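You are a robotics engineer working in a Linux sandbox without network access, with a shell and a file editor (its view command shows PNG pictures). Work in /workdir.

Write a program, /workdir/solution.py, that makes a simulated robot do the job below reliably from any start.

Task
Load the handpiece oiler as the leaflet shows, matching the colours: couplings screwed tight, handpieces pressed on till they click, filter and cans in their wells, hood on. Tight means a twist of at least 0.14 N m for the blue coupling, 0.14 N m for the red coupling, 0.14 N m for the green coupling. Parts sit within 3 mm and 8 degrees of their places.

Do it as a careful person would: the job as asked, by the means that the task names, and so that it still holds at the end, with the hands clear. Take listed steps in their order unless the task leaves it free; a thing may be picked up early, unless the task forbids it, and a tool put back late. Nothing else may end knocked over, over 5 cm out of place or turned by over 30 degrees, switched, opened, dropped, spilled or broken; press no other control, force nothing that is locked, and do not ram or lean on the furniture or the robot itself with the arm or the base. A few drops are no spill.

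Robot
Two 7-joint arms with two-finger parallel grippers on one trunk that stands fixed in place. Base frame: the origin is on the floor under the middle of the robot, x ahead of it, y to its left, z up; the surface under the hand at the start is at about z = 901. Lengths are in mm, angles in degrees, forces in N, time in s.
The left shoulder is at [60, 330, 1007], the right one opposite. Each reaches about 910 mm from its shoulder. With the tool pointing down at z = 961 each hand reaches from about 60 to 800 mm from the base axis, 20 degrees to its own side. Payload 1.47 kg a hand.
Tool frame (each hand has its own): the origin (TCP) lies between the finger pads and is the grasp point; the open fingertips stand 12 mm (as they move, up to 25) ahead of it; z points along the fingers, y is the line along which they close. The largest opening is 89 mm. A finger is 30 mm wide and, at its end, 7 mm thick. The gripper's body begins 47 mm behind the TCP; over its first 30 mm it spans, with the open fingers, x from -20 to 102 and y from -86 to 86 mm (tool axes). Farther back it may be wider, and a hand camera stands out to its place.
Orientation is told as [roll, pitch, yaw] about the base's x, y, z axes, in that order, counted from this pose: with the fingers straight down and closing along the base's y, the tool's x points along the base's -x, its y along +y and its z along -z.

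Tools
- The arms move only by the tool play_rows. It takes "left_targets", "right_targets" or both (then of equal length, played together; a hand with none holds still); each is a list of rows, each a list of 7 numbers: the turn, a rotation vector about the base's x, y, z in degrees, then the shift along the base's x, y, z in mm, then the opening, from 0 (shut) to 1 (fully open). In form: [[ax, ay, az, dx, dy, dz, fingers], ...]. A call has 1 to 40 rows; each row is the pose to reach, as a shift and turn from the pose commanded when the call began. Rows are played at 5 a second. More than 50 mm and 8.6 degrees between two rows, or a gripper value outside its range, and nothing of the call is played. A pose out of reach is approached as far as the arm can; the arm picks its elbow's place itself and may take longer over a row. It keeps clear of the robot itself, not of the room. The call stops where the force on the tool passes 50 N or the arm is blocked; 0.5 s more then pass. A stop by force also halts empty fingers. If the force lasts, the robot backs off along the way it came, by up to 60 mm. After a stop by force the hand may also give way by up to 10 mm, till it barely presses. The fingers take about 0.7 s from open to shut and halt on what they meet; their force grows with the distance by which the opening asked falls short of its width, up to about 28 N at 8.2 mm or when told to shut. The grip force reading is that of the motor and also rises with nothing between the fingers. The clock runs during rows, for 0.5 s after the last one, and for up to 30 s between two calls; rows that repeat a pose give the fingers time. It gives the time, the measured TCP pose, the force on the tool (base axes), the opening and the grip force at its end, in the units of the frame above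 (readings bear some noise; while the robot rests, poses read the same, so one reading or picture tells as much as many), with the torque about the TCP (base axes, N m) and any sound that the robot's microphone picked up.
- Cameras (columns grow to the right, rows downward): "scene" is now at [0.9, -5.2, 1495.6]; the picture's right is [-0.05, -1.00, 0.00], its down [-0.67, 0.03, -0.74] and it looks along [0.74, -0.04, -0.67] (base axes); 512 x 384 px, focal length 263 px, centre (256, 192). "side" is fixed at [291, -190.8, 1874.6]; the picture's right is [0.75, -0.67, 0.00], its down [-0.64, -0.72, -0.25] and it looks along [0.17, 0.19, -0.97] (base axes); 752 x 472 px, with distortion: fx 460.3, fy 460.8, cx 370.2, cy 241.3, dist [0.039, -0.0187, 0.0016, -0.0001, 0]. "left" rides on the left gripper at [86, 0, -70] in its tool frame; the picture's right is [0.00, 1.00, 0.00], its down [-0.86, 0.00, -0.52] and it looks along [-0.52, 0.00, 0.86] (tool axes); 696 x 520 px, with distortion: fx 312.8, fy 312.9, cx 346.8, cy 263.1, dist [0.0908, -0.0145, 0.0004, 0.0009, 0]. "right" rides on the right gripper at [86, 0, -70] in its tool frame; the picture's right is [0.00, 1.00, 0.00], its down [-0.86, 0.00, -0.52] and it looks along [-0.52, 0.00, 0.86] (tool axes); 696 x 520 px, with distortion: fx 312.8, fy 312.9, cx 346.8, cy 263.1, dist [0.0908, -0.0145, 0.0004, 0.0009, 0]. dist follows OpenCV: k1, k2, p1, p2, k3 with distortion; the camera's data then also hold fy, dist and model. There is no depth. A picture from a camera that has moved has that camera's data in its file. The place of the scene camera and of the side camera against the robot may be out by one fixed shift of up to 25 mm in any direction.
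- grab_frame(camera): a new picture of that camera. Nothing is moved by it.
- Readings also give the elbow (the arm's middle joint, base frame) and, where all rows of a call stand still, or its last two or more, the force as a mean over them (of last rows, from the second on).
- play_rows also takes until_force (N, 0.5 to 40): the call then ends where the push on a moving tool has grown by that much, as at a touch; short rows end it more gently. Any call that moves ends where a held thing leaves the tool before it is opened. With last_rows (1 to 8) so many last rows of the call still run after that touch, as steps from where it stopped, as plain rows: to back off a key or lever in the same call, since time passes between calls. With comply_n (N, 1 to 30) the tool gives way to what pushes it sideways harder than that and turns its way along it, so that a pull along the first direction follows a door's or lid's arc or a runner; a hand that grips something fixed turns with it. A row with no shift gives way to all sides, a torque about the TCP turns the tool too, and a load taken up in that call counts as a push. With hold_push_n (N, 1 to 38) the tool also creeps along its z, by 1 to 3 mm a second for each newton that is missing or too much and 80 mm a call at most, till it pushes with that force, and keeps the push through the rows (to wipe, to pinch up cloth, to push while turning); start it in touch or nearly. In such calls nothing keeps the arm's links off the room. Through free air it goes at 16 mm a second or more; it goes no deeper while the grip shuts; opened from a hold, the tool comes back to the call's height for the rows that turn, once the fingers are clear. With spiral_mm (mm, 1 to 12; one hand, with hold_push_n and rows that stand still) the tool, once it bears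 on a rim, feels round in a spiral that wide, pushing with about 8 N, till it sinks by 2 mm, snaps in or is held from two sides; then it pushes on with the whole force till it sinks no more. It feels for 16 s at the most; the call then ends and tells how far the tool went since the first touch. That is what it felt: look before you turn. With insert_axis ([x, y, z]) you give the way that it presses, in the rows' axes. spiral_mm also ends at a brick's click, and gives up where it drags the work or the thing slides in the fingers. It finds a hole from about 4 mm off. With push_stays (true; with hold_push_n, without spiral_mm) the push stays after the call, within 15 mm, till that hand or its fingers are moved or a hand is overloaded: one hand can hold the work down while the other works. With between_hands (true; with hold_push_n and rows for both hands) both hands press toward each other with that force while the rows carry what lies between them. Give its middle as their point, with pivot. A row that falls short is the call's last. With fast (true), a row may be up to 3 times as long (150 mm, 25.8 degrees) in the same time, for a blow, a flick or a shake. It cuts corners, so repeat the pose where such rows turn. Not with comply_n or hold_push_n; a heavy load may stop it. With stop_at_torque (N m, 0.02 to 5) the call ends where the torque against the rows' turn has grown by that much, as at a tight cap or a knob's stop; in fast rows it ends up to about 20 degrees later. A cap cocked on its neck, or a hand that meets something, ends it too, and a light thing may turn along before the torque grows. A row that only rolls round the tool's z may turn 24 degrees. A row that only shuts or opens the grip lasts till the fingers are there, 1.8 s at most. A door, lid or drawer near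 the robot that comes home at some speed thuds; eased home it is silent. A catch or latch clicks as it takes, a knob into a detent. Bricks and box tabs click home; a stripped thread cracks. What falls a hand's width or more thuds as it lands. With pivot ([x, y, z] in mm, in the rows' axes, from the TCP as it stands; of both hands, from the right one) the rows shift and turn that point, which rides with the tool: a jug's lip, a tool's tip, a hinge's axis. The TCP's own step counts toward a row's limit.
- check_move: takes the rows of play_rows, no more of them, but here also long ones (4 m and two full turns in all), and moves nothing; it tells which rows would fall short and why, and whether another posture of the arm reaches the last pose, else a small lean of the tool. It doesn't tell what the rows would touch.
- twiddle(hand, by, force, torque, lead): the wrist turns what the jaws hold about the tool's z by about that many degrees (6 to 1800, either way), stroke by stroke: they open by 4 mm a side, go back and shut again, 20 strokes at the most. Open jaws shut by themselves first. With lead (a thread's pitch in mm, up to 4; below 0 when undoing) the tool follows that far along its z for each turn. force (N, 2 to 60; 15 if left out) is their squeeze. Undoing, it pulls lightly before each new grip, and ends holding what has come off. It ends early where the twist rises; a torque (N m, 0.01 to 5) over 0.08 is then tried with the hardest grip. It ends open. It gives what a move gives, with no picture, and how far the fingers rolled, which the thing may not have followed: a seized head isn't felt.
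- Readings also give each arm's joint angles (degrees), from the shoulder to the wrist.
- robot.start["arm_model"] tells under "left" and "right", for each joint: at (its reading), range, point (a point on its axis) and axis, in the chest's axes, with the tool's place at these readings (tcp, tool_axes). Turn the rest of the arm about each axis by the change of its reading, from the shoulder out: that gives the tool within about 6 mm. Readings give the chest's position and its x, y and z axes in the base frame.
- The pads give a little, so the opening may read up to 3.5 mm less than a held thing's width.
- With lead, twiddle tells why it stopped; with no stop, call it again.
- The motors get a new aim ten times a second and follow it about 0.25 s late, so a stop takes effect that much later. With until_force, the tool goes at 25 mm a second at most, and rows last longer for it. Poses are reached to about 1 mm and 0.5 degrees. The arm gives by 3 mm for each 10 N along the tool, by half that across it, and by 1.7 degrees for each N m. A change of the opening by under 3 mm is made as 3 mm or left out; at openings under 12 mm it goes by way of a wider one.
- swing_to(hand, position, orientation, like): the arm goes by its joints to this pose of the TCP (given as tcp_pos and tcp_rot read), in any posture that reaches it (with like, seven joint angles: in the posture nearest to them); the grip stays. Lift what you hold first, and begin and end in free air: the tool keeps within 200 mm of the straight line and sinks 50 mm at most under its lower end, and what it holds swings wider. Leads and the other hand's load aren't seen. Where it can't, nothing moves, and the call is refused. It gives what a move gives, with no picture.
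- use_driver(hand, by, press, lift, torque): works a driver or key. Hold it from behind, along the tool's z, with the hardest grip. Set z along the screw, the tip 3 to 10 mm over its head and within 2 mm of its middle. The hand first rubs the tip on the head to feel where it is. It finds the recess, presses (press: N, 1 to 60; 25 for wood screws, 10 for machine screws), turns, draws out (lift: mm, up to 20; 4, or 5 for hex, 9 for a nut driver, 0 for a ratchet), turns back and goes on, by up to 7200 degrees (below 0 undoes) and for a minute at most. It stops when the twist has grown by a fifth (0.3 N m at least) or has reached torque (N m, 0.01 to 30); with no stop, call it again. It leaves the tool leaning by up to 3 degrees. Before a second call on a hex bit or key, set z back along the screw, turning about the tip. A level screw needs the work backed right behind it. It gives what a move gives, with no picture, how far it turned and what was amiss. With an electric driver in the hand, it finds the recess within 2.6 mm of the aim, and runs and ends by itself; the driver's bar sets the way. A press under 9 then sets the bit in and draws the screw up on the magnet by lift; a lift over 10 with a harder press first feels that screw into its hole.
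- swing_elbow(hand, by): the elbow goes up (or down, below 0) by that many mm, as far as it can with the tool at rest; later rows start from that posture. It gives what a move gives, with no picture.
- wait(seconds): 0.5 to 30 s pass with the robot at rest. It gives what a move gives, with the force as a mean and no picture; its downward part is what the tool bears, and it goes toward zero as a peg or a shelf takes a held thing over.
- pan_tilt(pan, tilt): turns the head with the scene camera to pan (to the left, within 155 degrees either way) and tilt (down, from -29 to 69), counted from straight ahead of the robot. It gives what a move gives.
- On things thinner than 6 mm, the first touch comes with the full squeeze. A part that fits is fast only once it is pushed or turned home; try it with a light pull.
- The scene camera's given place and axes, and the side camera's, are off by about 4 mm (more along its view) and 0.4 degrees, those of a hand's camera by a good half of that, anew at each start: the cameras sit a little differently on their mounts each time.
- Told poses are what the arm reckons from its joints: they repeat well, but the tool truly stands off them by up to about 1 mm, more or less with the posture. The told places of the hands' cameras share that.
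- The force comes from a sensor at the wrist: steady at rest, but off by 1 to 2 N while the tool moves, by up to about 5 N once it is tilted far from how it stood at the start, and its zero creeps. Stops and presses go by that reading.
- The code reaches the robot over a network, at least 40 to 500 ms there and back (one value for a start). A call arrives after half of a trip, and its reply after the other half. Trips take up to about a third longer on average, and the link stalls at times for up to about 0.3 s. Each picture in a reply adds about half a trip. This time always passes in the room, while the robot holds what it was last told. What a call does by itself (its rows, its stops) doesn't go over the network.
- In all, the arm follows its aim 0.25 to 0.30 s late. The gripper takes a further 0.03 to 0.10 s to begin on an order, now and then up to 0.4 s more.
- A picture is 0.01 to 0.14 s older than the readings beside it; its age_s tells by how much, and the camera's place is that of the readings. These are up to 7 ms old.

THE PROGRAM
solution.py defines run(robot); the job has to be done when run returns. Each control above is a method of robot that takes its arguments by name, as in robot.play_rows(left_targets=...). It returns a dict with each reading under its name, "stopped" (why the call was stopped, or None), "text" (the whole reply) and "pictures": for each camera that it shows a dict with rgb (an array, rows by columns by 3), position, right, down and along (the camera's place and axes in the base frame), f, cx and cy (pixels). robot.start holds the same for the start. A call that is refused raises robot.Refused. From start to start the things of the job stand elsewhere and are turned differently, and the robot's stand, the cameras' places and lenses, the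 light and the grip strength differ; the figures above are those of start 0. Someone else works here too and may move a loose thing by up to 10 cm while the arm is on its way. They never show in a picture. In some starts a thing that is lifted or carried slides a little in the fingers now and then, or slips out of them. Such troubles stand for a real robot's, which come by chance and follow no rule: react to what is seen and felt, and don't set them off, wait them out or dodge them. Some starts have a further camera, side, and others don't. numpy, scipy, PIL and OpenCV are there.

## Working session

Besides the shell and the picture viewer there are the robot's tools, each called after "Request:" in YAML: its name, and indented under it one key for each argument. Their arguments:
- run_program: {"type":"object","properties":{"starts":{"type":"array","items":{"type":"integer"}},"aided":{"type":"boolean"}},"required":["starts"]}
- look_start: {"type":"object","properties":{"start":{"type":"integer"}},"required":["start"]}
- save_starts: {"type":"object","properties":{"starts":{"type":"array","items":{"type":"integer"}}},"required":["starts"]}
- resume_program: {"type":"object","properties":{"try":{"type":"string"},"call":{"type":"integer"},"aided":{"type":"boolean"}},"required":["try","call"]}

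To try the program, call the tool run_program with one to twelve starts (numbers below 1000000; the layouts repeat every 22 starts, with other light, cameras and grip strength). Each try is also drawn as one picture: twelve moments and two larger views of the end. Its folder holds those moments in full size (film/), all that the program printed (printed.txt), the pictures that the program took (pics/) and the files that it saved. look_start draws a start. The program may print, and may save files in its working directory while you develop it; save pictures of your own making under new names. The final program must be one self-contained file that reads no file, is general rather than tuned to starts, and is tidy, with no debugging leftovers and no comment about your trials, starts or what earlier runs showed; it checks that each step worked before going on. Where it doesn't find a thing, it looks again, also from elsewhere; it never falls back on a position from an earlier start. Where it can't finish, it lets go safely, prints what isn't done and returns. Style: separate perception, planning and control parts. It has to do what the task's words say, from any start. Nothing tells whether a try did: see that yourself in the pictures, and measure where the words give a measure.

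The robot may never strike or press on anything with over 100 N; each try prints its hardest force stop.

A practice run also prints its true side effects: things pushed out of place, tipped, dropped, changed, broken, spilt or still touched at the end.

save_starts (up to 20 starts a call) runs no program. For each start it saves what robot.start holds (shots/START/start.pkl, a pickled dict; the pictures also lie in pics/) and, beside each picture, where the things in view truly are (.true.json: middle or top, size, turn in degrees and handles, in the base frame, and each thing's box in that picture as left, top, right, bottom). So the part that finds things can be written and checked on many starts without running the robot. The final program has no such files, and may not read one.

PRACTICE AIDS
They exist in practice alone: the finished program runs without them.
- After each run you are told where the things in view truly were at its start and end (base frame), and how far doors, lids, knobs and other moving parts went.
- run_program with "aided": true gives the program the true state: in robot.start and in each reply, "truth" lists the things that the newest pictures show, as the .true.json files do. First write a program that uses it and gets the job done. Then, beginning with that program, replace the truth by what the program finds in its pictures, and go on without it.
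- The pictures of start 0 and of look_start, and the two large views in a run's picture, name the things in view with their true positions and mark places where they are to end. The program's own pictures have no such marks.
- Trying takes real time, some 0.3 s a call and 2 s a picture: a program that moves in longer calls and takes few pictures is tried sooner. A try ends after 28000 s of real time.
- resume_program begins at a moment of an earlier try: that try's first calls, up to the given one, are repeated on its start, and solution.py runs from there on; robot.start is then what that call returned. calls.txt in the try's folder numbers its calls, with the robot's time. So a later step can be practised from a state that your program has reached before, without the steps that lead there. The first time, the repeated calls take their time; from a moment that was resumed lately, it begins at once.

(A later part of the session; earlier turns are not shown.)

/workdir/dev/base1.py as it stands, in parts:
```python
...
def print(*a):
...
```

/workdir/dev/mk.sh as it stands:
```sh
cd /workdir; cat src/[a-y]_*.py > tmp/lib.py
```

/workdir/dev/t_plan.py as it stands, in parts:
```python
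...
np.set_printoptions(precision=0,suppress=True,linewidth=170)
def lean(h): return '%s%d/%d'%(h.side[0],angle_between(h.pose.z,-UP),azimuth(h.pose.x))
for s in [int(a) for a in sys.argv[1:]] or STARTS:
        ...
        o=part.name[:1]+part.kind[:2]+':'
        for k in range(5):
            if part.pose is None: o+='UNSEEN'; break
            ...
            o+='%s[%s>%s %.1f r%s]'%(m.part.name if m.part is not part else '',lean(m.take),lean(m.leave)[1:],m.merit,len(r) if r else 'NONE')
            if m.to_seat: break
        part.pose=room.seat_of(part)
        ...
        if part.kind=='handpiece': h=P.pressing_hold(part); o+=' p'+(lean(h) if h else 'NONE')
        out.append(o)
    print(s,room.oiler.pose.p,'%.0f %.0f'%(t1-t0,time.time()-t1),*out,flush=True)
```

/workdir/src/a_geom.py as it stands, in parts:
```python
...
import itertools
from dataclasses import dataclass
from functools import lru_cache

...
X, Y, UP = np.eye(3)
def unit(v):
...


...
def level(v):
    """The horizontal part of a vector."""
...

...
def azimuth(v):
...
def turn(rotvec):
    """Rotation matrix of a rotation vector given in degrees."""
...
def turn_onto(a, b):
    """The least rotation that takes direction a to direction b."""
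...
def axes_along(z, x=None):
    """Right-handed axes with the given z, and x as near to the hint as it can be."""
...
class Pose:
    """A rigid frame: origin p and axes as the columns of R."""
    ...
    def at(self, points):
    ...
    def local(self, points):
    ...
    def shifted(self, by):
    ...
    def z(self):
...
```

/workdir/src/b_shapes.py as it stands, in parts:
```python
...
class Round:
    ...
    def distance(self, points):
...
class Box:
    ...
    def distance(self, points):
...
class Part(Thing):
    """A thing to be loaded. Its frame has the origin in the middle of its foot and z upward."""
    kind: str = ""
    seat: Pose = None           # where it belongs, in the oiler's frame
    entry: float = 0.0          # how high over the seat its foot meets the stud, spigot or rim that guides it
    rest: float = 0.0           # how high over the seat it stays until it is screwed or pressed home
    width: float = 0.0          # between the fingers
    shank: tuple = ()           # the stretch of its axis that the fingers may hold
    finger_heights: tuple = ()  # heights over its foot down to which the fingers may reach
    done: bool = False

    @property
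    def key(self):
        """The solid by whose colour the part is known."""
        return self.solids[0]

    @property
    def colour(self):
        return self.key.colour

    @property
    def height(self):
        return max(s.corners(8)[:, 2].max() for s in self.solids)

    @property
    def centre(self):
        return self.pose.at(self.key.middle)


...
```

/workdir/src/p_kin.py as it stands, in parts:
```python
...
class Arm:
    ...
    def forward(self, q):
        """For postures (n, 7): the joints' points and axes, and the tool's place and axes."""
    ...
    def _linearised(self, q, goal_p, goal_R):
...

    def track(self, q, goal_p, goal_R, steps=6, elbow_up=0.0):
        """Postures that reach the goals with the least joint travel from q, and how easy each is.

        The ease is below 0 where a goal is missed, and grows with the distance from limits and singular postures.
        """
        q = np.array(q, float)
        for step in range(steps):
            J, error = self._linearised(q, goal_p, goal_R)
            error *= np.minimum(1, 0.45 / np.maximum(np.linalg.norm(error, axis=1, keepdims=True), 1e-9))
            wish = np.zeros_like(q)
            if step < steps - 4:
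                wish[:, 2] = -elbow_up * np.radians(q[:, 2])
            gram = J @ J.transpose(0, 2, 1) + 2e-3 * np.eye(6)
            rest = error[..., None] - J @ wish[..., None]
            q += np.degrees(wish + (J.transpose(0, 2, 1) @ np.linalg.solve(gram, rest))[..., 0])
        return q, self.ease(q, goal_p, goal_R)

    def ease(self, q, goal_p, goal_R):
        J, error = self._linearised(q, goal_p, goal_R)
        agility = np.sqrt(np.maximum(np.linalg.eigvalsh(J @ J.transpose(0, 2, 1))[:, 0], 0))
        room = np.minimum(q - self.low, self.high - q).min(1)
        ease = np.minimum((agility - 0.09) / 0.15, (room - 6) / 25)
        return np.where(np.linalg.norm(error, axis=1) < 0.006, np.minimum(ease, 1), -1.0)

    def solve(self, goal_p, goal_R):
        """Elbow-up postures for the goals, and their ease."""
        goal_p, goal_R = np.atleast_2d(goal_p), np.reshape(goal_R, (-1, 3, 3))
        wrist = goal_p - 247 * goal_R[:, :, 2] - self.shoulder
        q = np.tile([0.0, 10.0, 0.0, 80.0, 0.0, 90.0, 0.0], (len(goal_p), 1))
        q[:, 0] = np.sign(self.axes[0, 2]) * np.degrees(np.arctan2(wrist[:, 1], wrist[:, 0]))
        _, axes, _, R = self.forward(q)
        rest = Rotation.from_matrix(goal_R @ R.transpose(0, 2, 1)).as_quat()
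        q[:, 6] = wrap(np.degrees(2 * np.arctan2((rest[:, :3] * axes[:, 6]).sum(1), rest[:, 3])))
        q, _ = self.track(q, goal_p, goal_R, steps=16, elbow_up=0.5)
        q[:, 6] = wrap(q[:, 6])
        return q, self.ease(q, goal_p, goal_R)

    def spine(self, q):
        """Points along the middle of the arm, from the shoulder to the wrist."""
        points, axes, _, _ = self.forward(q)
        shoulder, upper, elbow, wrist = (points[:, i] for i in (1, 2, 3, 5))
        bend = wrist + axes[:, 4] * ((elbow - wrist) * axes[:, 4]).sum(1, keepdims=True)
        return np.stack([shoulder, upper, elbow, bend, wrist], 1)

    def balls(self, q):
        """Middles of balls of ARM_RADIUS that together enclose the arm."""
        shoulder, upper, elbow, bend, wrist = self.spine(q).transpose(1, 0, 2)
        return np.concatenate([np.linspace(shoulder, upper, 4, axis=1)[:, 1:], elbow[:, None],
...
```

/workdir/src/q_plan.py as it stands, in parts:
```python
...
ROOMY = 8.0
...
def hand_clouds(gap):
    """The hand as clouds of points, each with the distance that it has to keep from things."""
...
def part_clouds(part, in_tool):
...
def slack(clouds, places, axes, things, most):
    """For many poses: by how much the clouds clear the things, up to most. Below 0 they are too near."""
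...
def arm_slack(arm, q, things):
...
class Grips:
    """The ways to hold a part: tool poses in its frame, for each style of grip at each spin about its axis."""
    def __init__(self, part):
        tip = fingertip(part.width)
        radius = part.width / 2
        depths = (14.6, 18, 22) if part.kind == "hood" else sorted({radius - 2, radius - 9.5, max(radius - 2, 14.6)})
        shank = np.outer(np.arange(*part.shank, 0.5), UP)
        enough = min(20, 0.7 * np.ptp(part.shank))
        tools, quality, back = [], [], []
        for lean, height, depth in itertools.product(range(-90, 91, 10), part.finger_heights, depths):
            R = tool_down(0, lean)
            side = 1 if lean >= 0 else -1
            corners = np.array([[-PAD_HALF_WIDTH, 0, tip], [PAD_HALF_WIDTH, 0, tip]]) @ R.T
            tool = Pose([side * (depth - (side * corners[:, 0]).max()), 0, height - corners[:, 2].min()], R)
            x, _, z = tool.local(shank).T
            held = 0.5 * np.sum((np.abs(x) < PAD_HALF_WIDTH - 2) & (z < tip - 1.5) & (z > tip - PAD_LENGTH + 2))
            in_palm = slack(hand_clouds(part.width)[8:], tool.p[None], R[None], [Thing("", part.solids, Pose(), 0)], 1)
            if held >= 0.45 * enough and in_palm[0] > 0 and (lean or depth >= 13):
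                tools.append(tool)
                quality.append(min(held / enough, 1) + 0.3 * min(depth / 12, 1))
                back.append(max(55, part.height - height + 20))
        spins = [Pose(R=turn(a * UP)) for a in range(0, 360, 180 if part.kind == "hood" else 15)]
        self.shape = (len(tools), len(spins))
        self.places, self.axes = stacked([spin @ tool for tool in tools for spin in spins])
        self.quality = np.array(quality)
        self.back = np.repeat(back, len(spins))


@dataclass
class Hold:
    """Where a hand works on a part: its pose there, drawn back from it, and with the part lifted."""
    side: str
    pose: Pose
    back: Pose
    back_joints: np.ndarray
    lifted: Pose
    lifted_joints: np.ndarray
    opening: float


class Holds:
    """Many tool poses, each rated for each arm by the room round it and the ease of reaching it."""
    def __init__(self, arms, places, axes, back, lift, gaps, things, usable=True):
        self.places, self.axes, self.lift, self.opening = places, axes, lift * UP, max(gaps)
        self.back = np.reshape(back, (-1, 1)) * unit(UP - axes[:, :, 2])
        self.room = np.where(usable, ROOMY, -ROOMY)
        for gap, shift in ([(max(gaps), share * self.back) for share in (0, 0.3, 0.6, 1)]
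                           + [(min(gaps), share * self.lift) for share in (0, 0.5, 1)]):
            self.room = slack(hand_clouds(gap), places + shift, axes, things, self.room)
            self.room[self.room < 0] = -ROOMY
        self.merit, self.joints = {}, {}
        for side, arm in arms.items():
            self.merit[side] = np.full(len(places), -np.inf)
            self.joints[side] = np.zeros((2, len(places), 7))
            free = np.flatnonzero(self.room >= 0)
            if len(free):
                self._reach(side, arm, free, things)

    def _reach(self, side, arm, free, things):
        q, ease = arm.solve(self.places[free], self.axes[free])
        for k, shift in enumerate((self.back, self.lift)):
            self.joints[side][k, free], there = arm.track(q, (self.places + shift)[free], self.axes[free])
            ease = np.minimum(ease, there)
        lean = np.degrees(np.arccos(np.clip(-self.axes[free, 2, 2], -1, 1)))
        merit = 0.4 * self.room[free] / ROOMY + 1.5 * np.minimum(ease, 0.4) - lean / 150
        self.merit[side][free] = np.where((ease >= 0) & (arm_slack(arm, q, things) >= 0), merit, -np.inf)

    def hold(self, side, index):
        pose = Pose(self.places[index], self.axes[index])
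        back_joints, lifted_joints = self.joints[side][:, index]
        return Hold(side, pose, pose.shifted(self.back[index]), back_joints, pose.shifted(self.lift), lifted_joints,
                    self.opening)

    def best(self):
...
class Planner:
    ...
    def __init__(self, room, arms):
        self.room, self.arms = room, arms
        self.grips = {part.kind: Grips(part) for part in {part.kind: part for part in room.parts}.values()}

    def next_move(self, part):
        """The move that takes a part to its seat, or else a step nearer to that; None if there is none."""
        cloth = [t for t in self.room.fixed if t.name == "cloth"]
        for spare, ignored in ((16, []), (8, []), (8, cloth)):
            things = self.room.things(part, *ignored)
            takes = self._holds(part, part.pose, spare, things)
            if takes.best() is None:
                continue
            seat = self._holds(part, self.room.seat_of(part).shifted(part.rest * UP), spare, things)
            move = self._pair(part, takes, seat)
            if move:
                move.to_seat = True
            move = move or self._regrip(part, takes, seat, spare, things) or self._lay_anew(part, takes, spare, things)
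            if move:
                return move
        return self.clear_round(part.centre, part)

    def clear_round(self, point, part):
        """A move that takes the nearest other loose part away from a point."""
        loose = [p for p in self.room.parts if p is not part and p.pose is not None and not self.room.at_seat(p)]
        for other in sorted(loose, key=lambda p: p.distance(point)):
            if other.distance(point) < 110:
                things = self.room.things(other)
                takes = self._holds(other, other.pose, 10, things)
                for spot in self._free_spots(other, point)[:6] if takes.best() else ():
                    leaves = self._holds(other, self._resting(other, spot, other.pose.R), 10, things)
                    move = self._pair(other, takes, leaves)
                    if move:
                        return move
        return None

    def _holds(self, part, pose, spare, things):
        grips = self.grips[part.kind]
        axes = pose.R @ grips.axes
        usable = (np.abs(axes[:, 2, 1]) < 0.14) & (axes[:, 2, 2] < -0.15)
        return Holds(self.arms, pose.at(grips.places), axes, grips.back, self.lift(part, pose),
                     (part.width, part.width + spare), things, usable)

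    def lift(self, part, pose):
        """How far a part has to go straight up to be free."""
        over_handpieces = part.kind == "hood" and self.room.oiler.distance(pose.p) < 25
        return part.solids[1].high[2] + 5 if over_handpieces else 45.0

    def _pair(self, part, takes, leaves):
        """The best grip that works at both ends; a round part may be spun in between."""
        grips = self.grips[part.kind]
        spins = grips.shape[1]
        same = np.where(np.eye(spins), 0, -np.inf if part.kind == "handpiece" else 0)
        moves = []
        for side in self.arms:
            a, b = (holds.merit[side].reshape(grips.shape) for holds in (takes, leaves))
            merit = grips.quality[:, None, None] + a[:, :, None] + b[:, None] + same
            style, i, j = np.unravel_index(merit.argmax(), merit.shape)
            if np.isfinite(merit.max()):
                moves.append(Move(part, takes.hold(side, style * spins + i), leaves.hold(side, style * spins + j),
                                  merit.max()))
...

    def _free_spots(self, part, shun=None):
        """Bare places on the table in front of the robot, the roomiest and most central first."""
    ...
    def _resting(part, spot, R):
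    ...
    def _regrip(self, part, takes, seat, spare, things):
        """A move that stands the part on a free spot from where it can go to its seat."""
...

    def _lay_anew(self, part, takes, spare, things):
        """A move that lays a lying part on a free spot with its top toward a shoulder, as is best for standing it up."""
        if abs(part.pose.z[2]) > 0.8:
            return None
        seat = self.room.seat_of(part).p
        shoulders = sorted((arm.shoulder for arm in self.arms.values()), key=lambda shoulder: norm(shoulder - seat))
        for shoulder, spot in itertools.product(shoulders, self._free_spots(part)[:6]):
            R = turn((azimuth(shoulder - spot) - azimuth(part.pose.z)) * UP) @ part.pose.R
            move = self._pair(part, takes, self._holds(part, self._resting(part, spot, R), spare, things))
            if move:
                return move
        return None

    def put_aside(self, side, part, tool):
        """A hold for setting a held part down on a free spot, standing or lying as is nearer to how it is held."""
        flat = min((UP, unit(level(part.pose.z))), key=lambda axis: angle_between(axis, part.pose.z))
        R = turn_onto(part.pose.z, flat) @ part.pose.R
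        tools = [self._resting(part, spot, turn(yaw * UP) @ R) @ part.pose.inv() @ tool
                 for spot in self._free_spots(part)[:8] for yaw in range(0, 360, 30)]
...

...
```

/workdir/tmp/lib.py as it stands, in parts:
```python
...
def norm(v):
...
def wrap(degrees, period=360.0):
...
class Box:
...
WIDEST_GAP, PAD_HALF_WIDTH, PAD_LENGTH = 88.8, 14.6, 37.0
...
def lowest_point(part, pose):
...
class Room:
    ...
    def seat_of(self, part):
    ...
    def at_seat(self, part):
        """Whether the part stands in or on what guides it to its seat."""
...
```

```bash
cd /workdir && python - <<'E'
s=open('src/q_plan.py').read()
s=s.replace('''        merit = 0.4 * self.room[free] / ROOMY + 1.5 * np.minimum(ease, 0.4) - lean / 150
''','''        stretch = np.linalg.norm(self.places[free] - arm.shoulder, axis=1)
        merit = (0.4 * self.room[free] / ROOMY + 1.5 * np.minimum(ease, 0.4) - lean / 150 - stretch / 1500
                 - np.abs(q[:, 6]) / 2000)
''')
open('src/q_plan.py','w').write(s)
E
sh dev/mk.sh; export OMP_NUM_THREADS=1 OPENBLAS_NUM_THREADS=1; (python dev/t_plan.py 2 3 5 8 10 > tmp/p1.txt 2>&1 & python dev/t_plan.py 12 14 15 16 18 20 > tmp/p2.txt 2>&1; wait); cat tmp/p1.txt tmp/p2.txt
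```

```text
2 [611.  71. 899.] 3 32 bco:[l0/-107>0/-45 2.1 r1][r20/134>70/48 1.2 r2] sl0/-45*120 rco:green handpiece[r0/43>0/43 2.6 r2][r0/48>0/119 2.3 r2][r19/119>70/48 1.3 r2] sl0/-59*120 gco:red handpiece[r0/48>0/48 2.6 r1]FAIL sl0/-59*120 bha:[l9/-37>9/-11 1.9 r2] pl0/-14 rha:[l0/-56>0/-56 2.3 r1] pl0/-30 gha:[l0/-31>0/-56 2.3 r1] pl0/-30 mfi:splash hood[l9/3>9/3 2.4 r4][l9/-3>9/-26 2.2 r2] cca:[l19/-14>19/-26 2.2 r3] oca:[l9/-12>9/-11 2.4 r2] sho:[l19/3>19/3 2.2 r2]
3 [591.  35. 915.] 3 19 bco:green handpiece[r9/-49>9/-49 2.4 r2]FAIL sl0/-59*120 rco:[l19/-121>70/16 1.4 r2] sl0/-59*120 gco:[r9/77>80/46 0.5 rNONE] sr0/0*120 bha:[l19/-69>19/-43 2.1 r2] pl0/-30 rha:[r19/16>19/16 2.1 r2] pl0/-30 gha:[r19/55>19/31 2.3 r1] pr0/29 mfi:[l9/-5>9/-28 2.5 r2] cca:[l29/92>59/-103 1.8 rNONE] oca:[l9/-13>9/-58 2.4 r2] sho:[l29/0>29/1 2.0 r2]
5 [603.  19. 917.] 3 16 bco:[r20/-24>70/43 1.2 r3] sl0/-45*60 rco:[r20/143>70/28 1.4 r2] sl0/-59*120 gco:[r19/-159>70/28 1.3 r3] sr0/0*120 bha:[l19/-72>19/-46 1.9 r2] pl0/-30 rha:[r9/103>9/103 2.0 r1] pl3/-30 gha:[r0/68>0/43 2.3 r1] pr0/29 mfi:[l9/0>9/-31 2.4 r2] cca:[r10/1>80/-106 1.8 r2] oca:[l9/-17>9/-16 2.4 r3] sho:[l29/-8>29/-1 2.0 r2]
8 [637.  54. 900.] 3 15 bco:[l20/136>70/-20 1.2 r2] sl0/-45*120 rco:[r19/63>70/39 1.3 r3] sl0/-59*120 gco:[r19/-65>70/24 1.2 r2] sl0/-59*120 bha:[l19/-45>19/-20 1.9 r2] pl0/-14 rha:[r9/70>9/69 1.9 r1] pl0/-30 gha:[r9/49>9/24 2.1 r1] pl3/-30 mfi:[r30/-4>59/-80 1.1 r3] cca:[l19/-4>19/-35 2.2 r3] oca:[l9/-14>9/-20 2.3 r2] sho:[l19/-5>19/-5 2.1 r2]
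10 [615.  78. 906.] 3 19 bco:green handpiece[r9/49>9/49 2.4 r2]red handpiece[r9/39>9/39 2.4 r1]FAIL sl0/-90*60 rco:[r20/-142>70/-5 1.1 r2] sl0/-59*120 gco:[l19/-151>70/9 1.3 r2] sl0/-59*120 bha:[l19/-46>19/-20 2.0 r2] pl0/-14 rha:[l0/-50>0/-50 2.3 r1] pl0/-30 gha:[r9/64>9/39 2.3 r1] pl3/-30 mfi:[r19/-168>70/99 1.0 r3] cca:[l19/-19>19/-20 2.3 r2] oca:[l9/-26>9/-5 2.4 r2] sho:[l19/8>19/9 2.1 r2]
12 [640. -39. 902.] 3 21 bco:[r19/-149>70/39 1.2 r2] sl0/-59*120 rco:[r20/72>70/24 1.3 r3] sr0/0*120 gco:[r0/0>0/135 2.3 r2][r19/135>70/24 1.3 r2] sr0/0*120 bha:[r9/-29>9/-5 2.0 r2] pl3/-30 rha:[r9/84>9/84 2.1 r1] pr3/29 gha:[r0/65>0/39 2.2 r1] pr0/29 mfi:[l19/137>19/174 1.8 r2] cca:[l60/-84>29/159 1.5 r2] oca:[l19/-20>19/-20 2.2 r2] sho:[l29/-5>29/-5 1.9 r2]
14 [662. -96. 910.] 3 56 bco:green handpiece[r0/47>0/47 2.6 r2]red handpiece[r0/37>0/37 2.5 r2][r0/-7>0/119 2.4 r2][r20/119>70/21 1.4 r2] sr0/0*120 rco:[r20/-159>70/21 1.4 r2] sr0/0*120 gco:[r21/33>21/40 1.8 r1][r21/40>21/40 2.0 r1][r21/40>21/40 2.0 r1][r21/40>21/40 2.0 r1][r21/40>21/40 2.0 r1] sr0/-14*120 bha:[r9/12>9/36 2.1 r2] pr11/29 rha:[r9/37>9/36 2.1 r2] pr3/29 gha:[r0/62>0/36 2.4 r2] pr0/14 mfi:[r20/172>70/96 1.5 r2] cca:[r19/46>19/6 2.1 r3] oca:[r19/32>19/21 2.1 r1] sho:[l40/-8>39/-8 1.8 r2]
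15 [592. 167. 907.] 4 50 bco:[r0/0>0/127 2.1 r1][r19/127>70/51 1.3 r2] sl0/-75*60 rco:[l21/-41>21/-52 1.9 r1][l21/-52>21/-52 1.9 r1][l21/-52>21/-52 1.9 r1][l21/-52>21/-52 1.9 r1][l21/-52>21/-52 1.9 r1] sl0/-45*120 gco:[r0/96>0/-44 2.0 r1][r20/135>70/36 1.3 r2] sl0/-59*120 bha:[l9/-34>9/-8 2.2 r2] pl0/-14 rha:[l10/-69>10/-68 2.1 r1] pl0/-14 gha:[r9/61>9/36 2.1 r1] pl0/-30 mfi:[r19/-173>70/96 1.0 r3] cca:[l39/105>50/-98 1.9 r3] oca:[l0/-28>0/-8 2.6 r3] sho:[l9/6>9/6 2.4 r2]
16 [598.  11. 916.] 3 28 bco:[r0/166>0/-44 2.3 r2][r19/135>70/33 1.4 r2] sl0/-59*120 rco:[r19/123>70/33 1.4 r3] sl0/-59*120 gco:[r0/131>0/44 2.1 r2][l20/-135>70/-26 1.3 r2] sr0/0*120 bha:[l19/-52>19/-26 2.0 r2] pl0/-30 rha:[r10/-72>10/-71 2.0 r1] pl3/-30 gha:[r0/73>0/48 2.3 r1] pr0/29 mfi:[r9/10>9/33 2.4 r3] cca:[r10/0>80/-101 1.8 r3] oca:[l9/-26>9/-11 2.4 r2] sho:[l29/3>29/3 2.0 r2]
18 [648. -21. 913.] 2 30 bco:[r0/84>0/-44 2.1 r1][r19/135>70/32 1.3 r2] sl0/-59*120 rco:[l0/-5>0/-135 2.3 r1][l20/-135>70/-27 1.3 r2] sr0/0*120 gco:green handpiece[r0/41>0/41 2.6 r2][r20/12>70/32 1.2 r3] sr0/0*120 bha:[r19/-23>19/2 1.9 r2] pl7/-30 rha:[r9/16>9/17 2.1 r2] pr7/29 gha:[r0/57>0/32 2.4 r1] pr3/29 mfi:[r19/48>19/77 2.0 r3] cca:[l29/-7>29/-27 2.1 r2] oca:[l19/-15>19/-27 2.2 r2] sho:[l29/-13>29/-12 1.9 r2]
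20 [617.  61. 904.] 3 22 bco:[r9/-84>80/-25 1.0 r2] sl0/-45*120 rco:[r19/6>70/34 1.4 r2] sl0/-59*120 gco:[r0/74>0/48 2.4 r1][l19/-131>70/4 1.3 r1] sr0/0*120 bha:[l19/-65>19/-40 2.0 r2] pl0/-14 rha:[r29/5>29/4 1.8 r2] pl0/-30 gha:[r19/45>19/19 2.0 r1] pr3/29 mfi:[r9/-173>80/94 1.4 r3] cca:[l19/1>19/-25 2.3 r3] oca:[l9/-10>9/-55 2.4 r2] sho:[l19/5>19/4 2.0 r2]
```

```bash
cd /workdir && python - <<'E'
s=open('src/q_plan.py').read()
s=s.replace('''        depths = (14.6, 18, 22) if part.kind == "hood" else sorted({radius - 2, radius - 9.5, max(radius - 2, 14.6)})
''','''        flat_sided = part.kind not in ("coupling", "handpiece", "filter", "can")
        depths = (14.6, 18, 22) if flat_sided else sorted({radius - 9.5, radius - 6, radius - 2, max(radius - 2, 14.6)})
''').replace('180 if part.kind == "hood" else 15)]','180 if flat_sided else 15)]')
s=s.replace('''@dataclass
class Hold:''','''def by_its_ends(part):
    """A lying part taken as an upright block, whose two ends the fingers are to hold."""
    radius = part.width / 2
    pose = Pose(part.pose.at(part.height / 2 * UP), axes_along(UP, np.cross(part.pose.z, UP)))
    pose.p[2] = lowest_point(part, part.pose)
    block = Box(part.colour, (-radius, -part.height / 2, 0), (radius, part.height / 2, 2 * radius))
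    return Part(part.name, [block], pose, kind=f"lying {part.kind}", width=part.height, shank=(radius - 4, radius + 4),
                finger_heights=(2.2, 6))


@dataclass
class Hold:''')
s=s.replace('''    opening: float

''','''    width: float
    opening: float

''').replace("self.places, self.axes, self.lift, self.opening = places, axes, lift * UP, max(gaps)","self.places, self.axes, self.lift, self.gaps = places, axes, lift * UP, gaps").replace("                    self.opening)","                    min(self.gaps), max(self.gaps))")
s=s.replace('''        self.grips = {part.kind: Grips(part) for part in {part.kind: part for part in room.parts}.values()}
''','''        self.grips = {}
''')
a=s.index('    def next_move'); b=s.index('    def lift(')
s=s[:a]+'''    def next_move(self, part):
        """The move that takes a part to its seat, or else a step nearer to that; None if there is none."""
        cloth = [t for t in self.room.fixed if t.name == "cloth"]
        move = self._advance(part, 16, []) or self._advance(part, 8, []) or self._advance(part, 10, cloth)
        if move:
            return move
        near = self.loose_near(part.centre, part)
        for blocking in [[other] for other in near[:3]] + [near[:2], near]:
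            if blocking and self._advance(part, 8, cloth + blocking):
                return self.move_away(blocking, part.centre)
        return None

    def _advance(self, part, spare, ignored):
        things = self.room.things(part, *ignored)
        takes = self._holds(part, part.pose, spare, things)
        if takes.best():
            seat = self._holds(part, self.room.seat_of(part).shifted(part.rest * UP), spare, things)
            move = self._pair(part, takes, seat)
            if move:
                return replace(move, to_seat=True)
            move = self._regrip(part, takes, seat, spare, things)
            if move:
                return move
        return self._lay_anew(part, takes, spare, things) if abs(part.pose.z[2]) < 0.8 else None

    def loose_near(self, point, but):
        """The loose parts round a point, the nearest first."""
        loose = [p for p in self.room.parts if p is not but and p.pose is not None and not self.room.at_seat(p)]
        return sorted((p for p in loose if p.distance(point) < 170), key=lambda p: p.distance(point))

    def move_away(self, parts, point):
        """A move that takes one of these parts away from a point."""
        for part in parts:
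            things = self.room.things(part)
            takes = self._holds(part, part.pose, 10, things)
            for spot in self._free_spots(part, point)[:6] if takes.best() else ():
                move = self._pair(part, takes, self._holds(part, self._resting(part, spot, part.pose.R), 10, things))
                if move:
                    return move
        return None

    def _holds(self, part, pose, spare, things):
        if part.kind not in self.grips:
            self.grips[part.kind] = Grips(part)
        grips = self.grips[part.kind]
        axes = pose.R @ grips.axes
        usable = (np.abs(axes[:, 2, 1]) < 0.55) & (axes[:, 2, 2] < -0.15)
        return Holds(self.arms, pose.at(grips.places), axes, grips.back, self.lift(part, pose),
                     (part.width, part.width + spare), things, usable)

'''+s[b:]
a=s.index('    def _lay_anew'); b=s.index('    def put_aside')
s=s[:a]+'''    def _lay_anew(self, part, takes, spare, things):
        """A move that lays a lying part on a free spot with its top toward a shoulder, as is best for standing it up."""
        seat = self.room.seat_of(part).p
        shoulders = sorted((arm.shoulder for arm in self.arms.values()), key=lambda shoulder: norm(shoulder - seat))
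        ways = [(part, takes, turn_onto(part.pose.z, unit(level(part.pose.z))) @ part.pose.R)]
        if part.height + spare < WIDEST_GAP:
            block = by_its_ends(part)
            ways.append((block, self._holds(block, block.pose, spare, things), block.pose.R))
        ways = [way for way in ways if way[1].best()]
        for shoulder, spot in itertools.product(shoulders, self._free_spots(part)[:6]):
            spin = turn((azimuth(shoulder - spot) - azimuth(part.pose.z)) * UP)
            moves = [self._pair(held, holds, self._holds(held, self._resting(held, spot, spin @ R), spare, things))
                     for held, holds, R in ways]
            if any(moves):
                return replace(max(filter(None, moves), key=lambda move: move.merit), part=part)
        return None

'''+s[b:]
s=s.replace("- np.abs(q[:, 6]) / 2000)","- np.abs(q[:, 6]) / 2000 - np.abs(self.axes[free, 2, 1]))")
open('src/q_plan.py','w').write(s)
s=open('src/a_geom.py').read()
s=s.replace("from dataclasses import dataclass\n","from dataclasses import dataclass, replace\n")
open('src/a_geom.py','w').write(s)
s=open('dev/t_plan.py').read()
s=s.replace("        out.append(o)","        if o.count('[')!=1 or 'NONE' in o or 'FAIL' in o: out.append(o+str(p0))").replace("        for k in range(5):","        p0=part.pose and (room.oiler.pose.local(part.centre),round(azimuth(part.pose.z)))\n        for k in range(5):")
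open('dev/t_plan.py','w').write(s)
E
sh dev/mk.sh; export OMP_NUM_THREADS=1 OPENBLAS_NUM_THREADS=1; (python dev/t_plan.py 2 3 10 > tmp/p1.txt 2>&1 & python dev/t_plan.py 14 15 18  > tmp/p2.txt 2>&1; wait); cat tmp/p1.txt tmp/p2.txt
```

```text
2 [611.  71. 899.] 3 30 bco:[l0/-17>0/44 2.3 r1][r10/134>80/-26 1.3 r2] sl0/-45*120(array([-120.,  -29.,   12.]), 72) rco:[r0/-41>0/44 2.2 r2][r9/134>80/-11 1.3 r2] sl0/-59*120(array([  83., -294.,   12.]), 49) gco:[r9/17>9/44 1.9 r2][l9/-45>80/18 1.4 r2] sl0/-59*120(array([ 138., -258.,    5.]), -72) mfi:splash hood[l9/3>9/3 2.4 r4][l9/-3>9/-26 2.2 r2](array([153., 264.,  40.]), 0)
3 [591.  35. 915.] 3 42 bco:[r39/36>40/37 1.4 r2][l9/-52>80/-13 1.6 rNONE] sl0/-59*120(array([ 147., -260.,    6.]), -54) gco:[r9/77>80/46 0.5 rNONE] sr0/0*120(array([-163.,  -80.,    6.]), 78) cca:[l14/-87>0/48 1.8 r3][r9/48>80/-103 2.0 r2](array([ 43., 372.,  16.]), 92)
10 [615.  78. 906.] 3 22 bco:green handpiece[r9/49>9/49 2.4 r2][r19/9>19/39 1.8 r2][r10/129>80/9 1.3 r1] sl0/-90*60(array([ 111., -239.,   13.]), 99)
14 [662. -96. 910.] 3 26 bco:[r15/-7>15/-135 0.4 r3][l10/-135>80/21 1.3 r2] sr0/0*120(array([  73., -244.,   13.]), -8)
15 [592. 167. 907.] 4 36 bco:[r0/0>0/127 2.1 r1][r9/127>80/-8 1.3 r2] sl0/-75*60(array([-143., -265.,    5.]), 0) rco:[l21/-41>0/-52 2.2 r1][r10/127>80/-8 1.4 r2] sl0/-45*120(array([-159.,  -69.,    7.]), 139) gco:[r0/6>0/45 2.3 r1][l10/-44>80/-8 1.5 rNONE] sl0/-59*120(array([-158., -170.,    5.]), -83)
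18 [648. -21. 913.] 2 38 bco:[r0/-5>0/45 2.3 r1][l9/-44>80/17 1.4 r2] sl0/-59*120(array([-159., -261.,    5.]), -96) rco:[l0/-5>0/-135 2.3 r1][l10/-135>80/17 1.4 r2] sr0/0*120(array([-123.,   67.,   13.]), -6) gco:[r0/102>0/134 2.0 r1][r10/44>80/-27 1.4 r2] sr0/0*120(array([ -35., -263.,   13.]), 13)
```

```bash
cd /workdir && python - <<'E'
s=open('src/q_plan.py').read()
s=s.replace('''        same = np.where(np.eye(spins), 0, -np.inf if part.kind == "handpiece" else 0)''','''        same = np.where(np.eye(spins), 0, 0 if part.kind in ("coupling", "filter", "can", "hood") else -np.inf)''')
open('src/q_plan.py','w').write(s)
s=open('dev/t_plan.py').read()
s=s.replace("            if m.to_seat: break","""            if not r:
                a=arms[m.take.side]; q=np.linspace(m.take.lifted_joints,m.leave.lifted_joints,12); _,_,p,R=a.forward(q); print(q[[0,-1]],p[:,2],slack(hand_clouds(part.width)+part_clouds(m.part,it),p,R,room.things(m.part),35),arm_slack(a,q,room.things(m.part)))
            if m.to_seat: break""")
open('dev/t_plan.py','w').write(s)
E
sh dev/mk.sh; python dev/t_plan.py 3
```

```text
[[ 58.  -8.   0. 123. -10.  69. -65.]
 [-71. -76.  77. 153. -26. -57.  89.]] [ 985. 1029. 1082. 1138. 1189. 1227. 1247. 1245. 1220. 1173. 1108. 1033.] [35. 35. 35. 35. 35. 35. 35. 35. 35. 35. 35. 35.] [149. 152. 155. 158. 161. 162. 161. 157. 149. 137. 121.  91.]
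[[  41.    6.    0.  105.   -6.   77.  -35.]
 [ 132.  -86.  -75.  145.   30.  -54. -103.]] [ 989. 1047. 1118. 1192. 1262. 1316. 1345. 1341. 1302. 1231. 1136. 1029.] [35. 35. 35. 35. 35. 35. 35. 35. 35. 35. 35. 35.] [143. 148. 150. 148. 143. 134. 122. 108.  91.  74.  56.  40.]
3 [591.  35. 915.] 3 41 bco:[r39/36>39/-37 1.4 r2][l9/-127>80/-13 1.5 rNONE] sl0/-59*120(array([ 147., -260.,    6.]), -54) gco:[r9/77>80/46 0.5 rNONE] sr0/0*120(array([-163.,  -80.,    6.]), 78) cca:[l14/-87>0/48 1.8 r3][r9/48>80/-103 2.0 r2](array([ 43., 372.,  16.]), 92)
```

```bash
cd /workdir && python - <<'E'
s=open('src/p_kin.py').read()
a=s.index('    def track('); b=s.index('    def ease(')
s=s[:a]+'''    def _stepped(self, q, goal_p, goal_R, steps, free=(1,) * 7):
        q = np.array(q, float)
        for _ in range(steps):
            J, error = self._linearised(q, goal_p, goal_R)
            J = J * free
            error *= np.minimum(1, 0.45 / np.maximum(np.linalg.norm(error, axis=1, keepdims=True), 1e-9))
            gram = J @ J.transpose(0, 2, 1) + (1e-3 + 0.1 * (error ** 2).sum(1))[:, None, None] * np.eye(6)
            q += np.degrees((J.transpose(0, 2, 1) @ np.linalg.solve(gram, error[..., None]))[..., 0])
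        return q

    def track(self, q, goal_p, goal_R, steps=6):
        """Postures that reach the goals with the least joint travel from q, and how easy each is.

        The ease is below 0 where a goal is missed, and grows with the distance from limits and singular postures.
        """
        q = self._stepped(q, goal_p, goal_R, steps)
        return q, self.ease(q, goal_p, goal_R)

'''+s[b:]
a=s.index('    def solve('); b=s.index('    def spine(')
s=s[:a]+'''    def solve(self, goal_p, goal_R):
        """Elbow-up postures for the goals, and their ease."""
        goal_p, goal_R = np.atleast_2d(goal_p), np.reshape(goal_R, (-1, 3, 3))
        q, ease = self._solved(goal_p, goal_R, [0, 10, 0, 90, 0, 80, 0])
        awkward = np.flatnonzero(((ease < 0.4) | (np.abs(q[:, 4]) > 90)) & (goal_R[:, 2, 2] > -0.75))
        if len(awkward):
            other, other_ease = self._solved(goal_p[awkward], goal_R[awkward], [0, 10, 0, 125, 0, -35, 0])
            better = (other_ease >= np.minimum(ease[awkward], 0.4)) & (np.abs(other[:, 4]) < 100)
            q[awkward[better]], ease[awkward[better]] = other[better], other_ease[better]
        return q, ease

    def _solved(self, goal_p, goal_R, seed):
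        wrist = goal_p - 247 * goal_R[:, :, 2] - self.shoulder
        q = np.tile(np.array(seed, float), (len(goal_p), 1))
        q[:, 0] = np.sign(self.axes[0, 2]) * np.degrees(np.arctan2(wrist[:, 1], wrist[:, 0]))
        _, axes, _, R = self.forward(q)
        rest = Rotation.from_matrix(goal_R @ R.transpose(0, 2, 1)).as_quat()
        q[:, 6] = wrap(np.degrees(2 * np.arctan2((rest[:, :3] * axes[:, 6]).sum(1), rest[:, 3])))
        q = self._stepped(q, goal_p, goal_R, 12, free=(1, 1, 0, 1, 1, 1, 1))
        q[:, 6] = wrap(q[:, 6])
        return self.track(q, goal_p, goal_R, 3)

'''+s[b:]
open('src/p_kin.py','w').write(s)
s=open('dev/t_plan.py').read()
s=s.replace("azimuth(h.pose.x))","azimuth(h.pose.x))+(str(h.lifted_joints) if h.pose.z[2]>-.6 and len(sys.argv)==2 else '')")
open('dev/t_plan.py','w').write(s)
E
sh dev/mk.sh; python dev/t_plan.py 3 & python dev/t_plan.py 15; wait
```

```text
[[ 50.  -0.   0. 116. -11.  66. -80.]
 [ 65.  52.   1.  70.  90. -72. -59.]] [ 977.  985. 1004. 1030. 1058. 1081. 1097. 1102. 1095. 1077. 1051. 1021.] [35. 35. 35. 35. 35. 32. 35. 35. 35. 35. 35. 32.] [154. 152. 149. 146. 142. 139. 134. 129. 124. 105.  80.  55.]
15 [592. 167. 907.] 4 36 bco:[r0/0>0/127 2.1 r1][r9/127>80/-8[ 66.  41.   0.  78. -88.  73. 117.] 1.3 r2] sl0/-75*60(array([-143., -265.,    5.]), 0) rco:[l21/-41>0/-52 2.2 r1][r10/127>80/-8[ 63.  31.   0.  93. -92.  70. 123.] 1.4 r2] sl0/-45*120(array([-159.,  -69.,    7.]), 139) gco:[r0/-173>0/45 2.3 r1][r10/135>80/-8[ 65.  52.   1.  70.  90. -72. -59.] 1.4 rNONE] sl0/-59*120(array([-158., -170.,    5.]), -83) mfi:[r19/-173>70/96[  25.   45.   -1.   65.   77.   67. -104.] 1.1 r3](array([-205.,  153.,    7.]), -173)
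[[ 45.  -3.   0. 118. -21.  71. -68.]
 [ 51.   6.  -0. 138.  54. -44. -30.]] [ 983.  968.  962.  963.  969.  979.  991. 1002. 1012. 1021. 1029. 1036.] [35. 26.  3. -8. 11. 27. 23. 23. 25. 24. 27. 35.] [148. 148. 147. 147. 147. 146. 146. 138. 123. 109.  95.  82.]
3 [591.  35. 915.] 3 43 bco:[r39/36>39/-37 1.4 r2][l9/-127>80/31[ 52.   7.   0. 124. -87.  79. 130.] 1.5 r2] sl0/-59*120(array([ 147., -260.,    6.]), -54) rco:[l19/-121>70/-13[ 51.   6.  -0. 138.  54. -44. -30.] 1.4 rNONE] sl0/-59*120(array([-164.,   53.,    6.]), -122) gco:[l9/77>80/31[ 61.  26.   0.  99. -80.  86. 125.] 0.4 r2] sr0/0*120(array([-163.,  -80.,    6.]), 78) cca:[l14/-87>0/48 1.8 r3][r19/48>70/-103[ 11.  15.  -0. 100.  81.  60.  72.] 2.0 r2](array([ 43., 372.,  16.]), 92)
```

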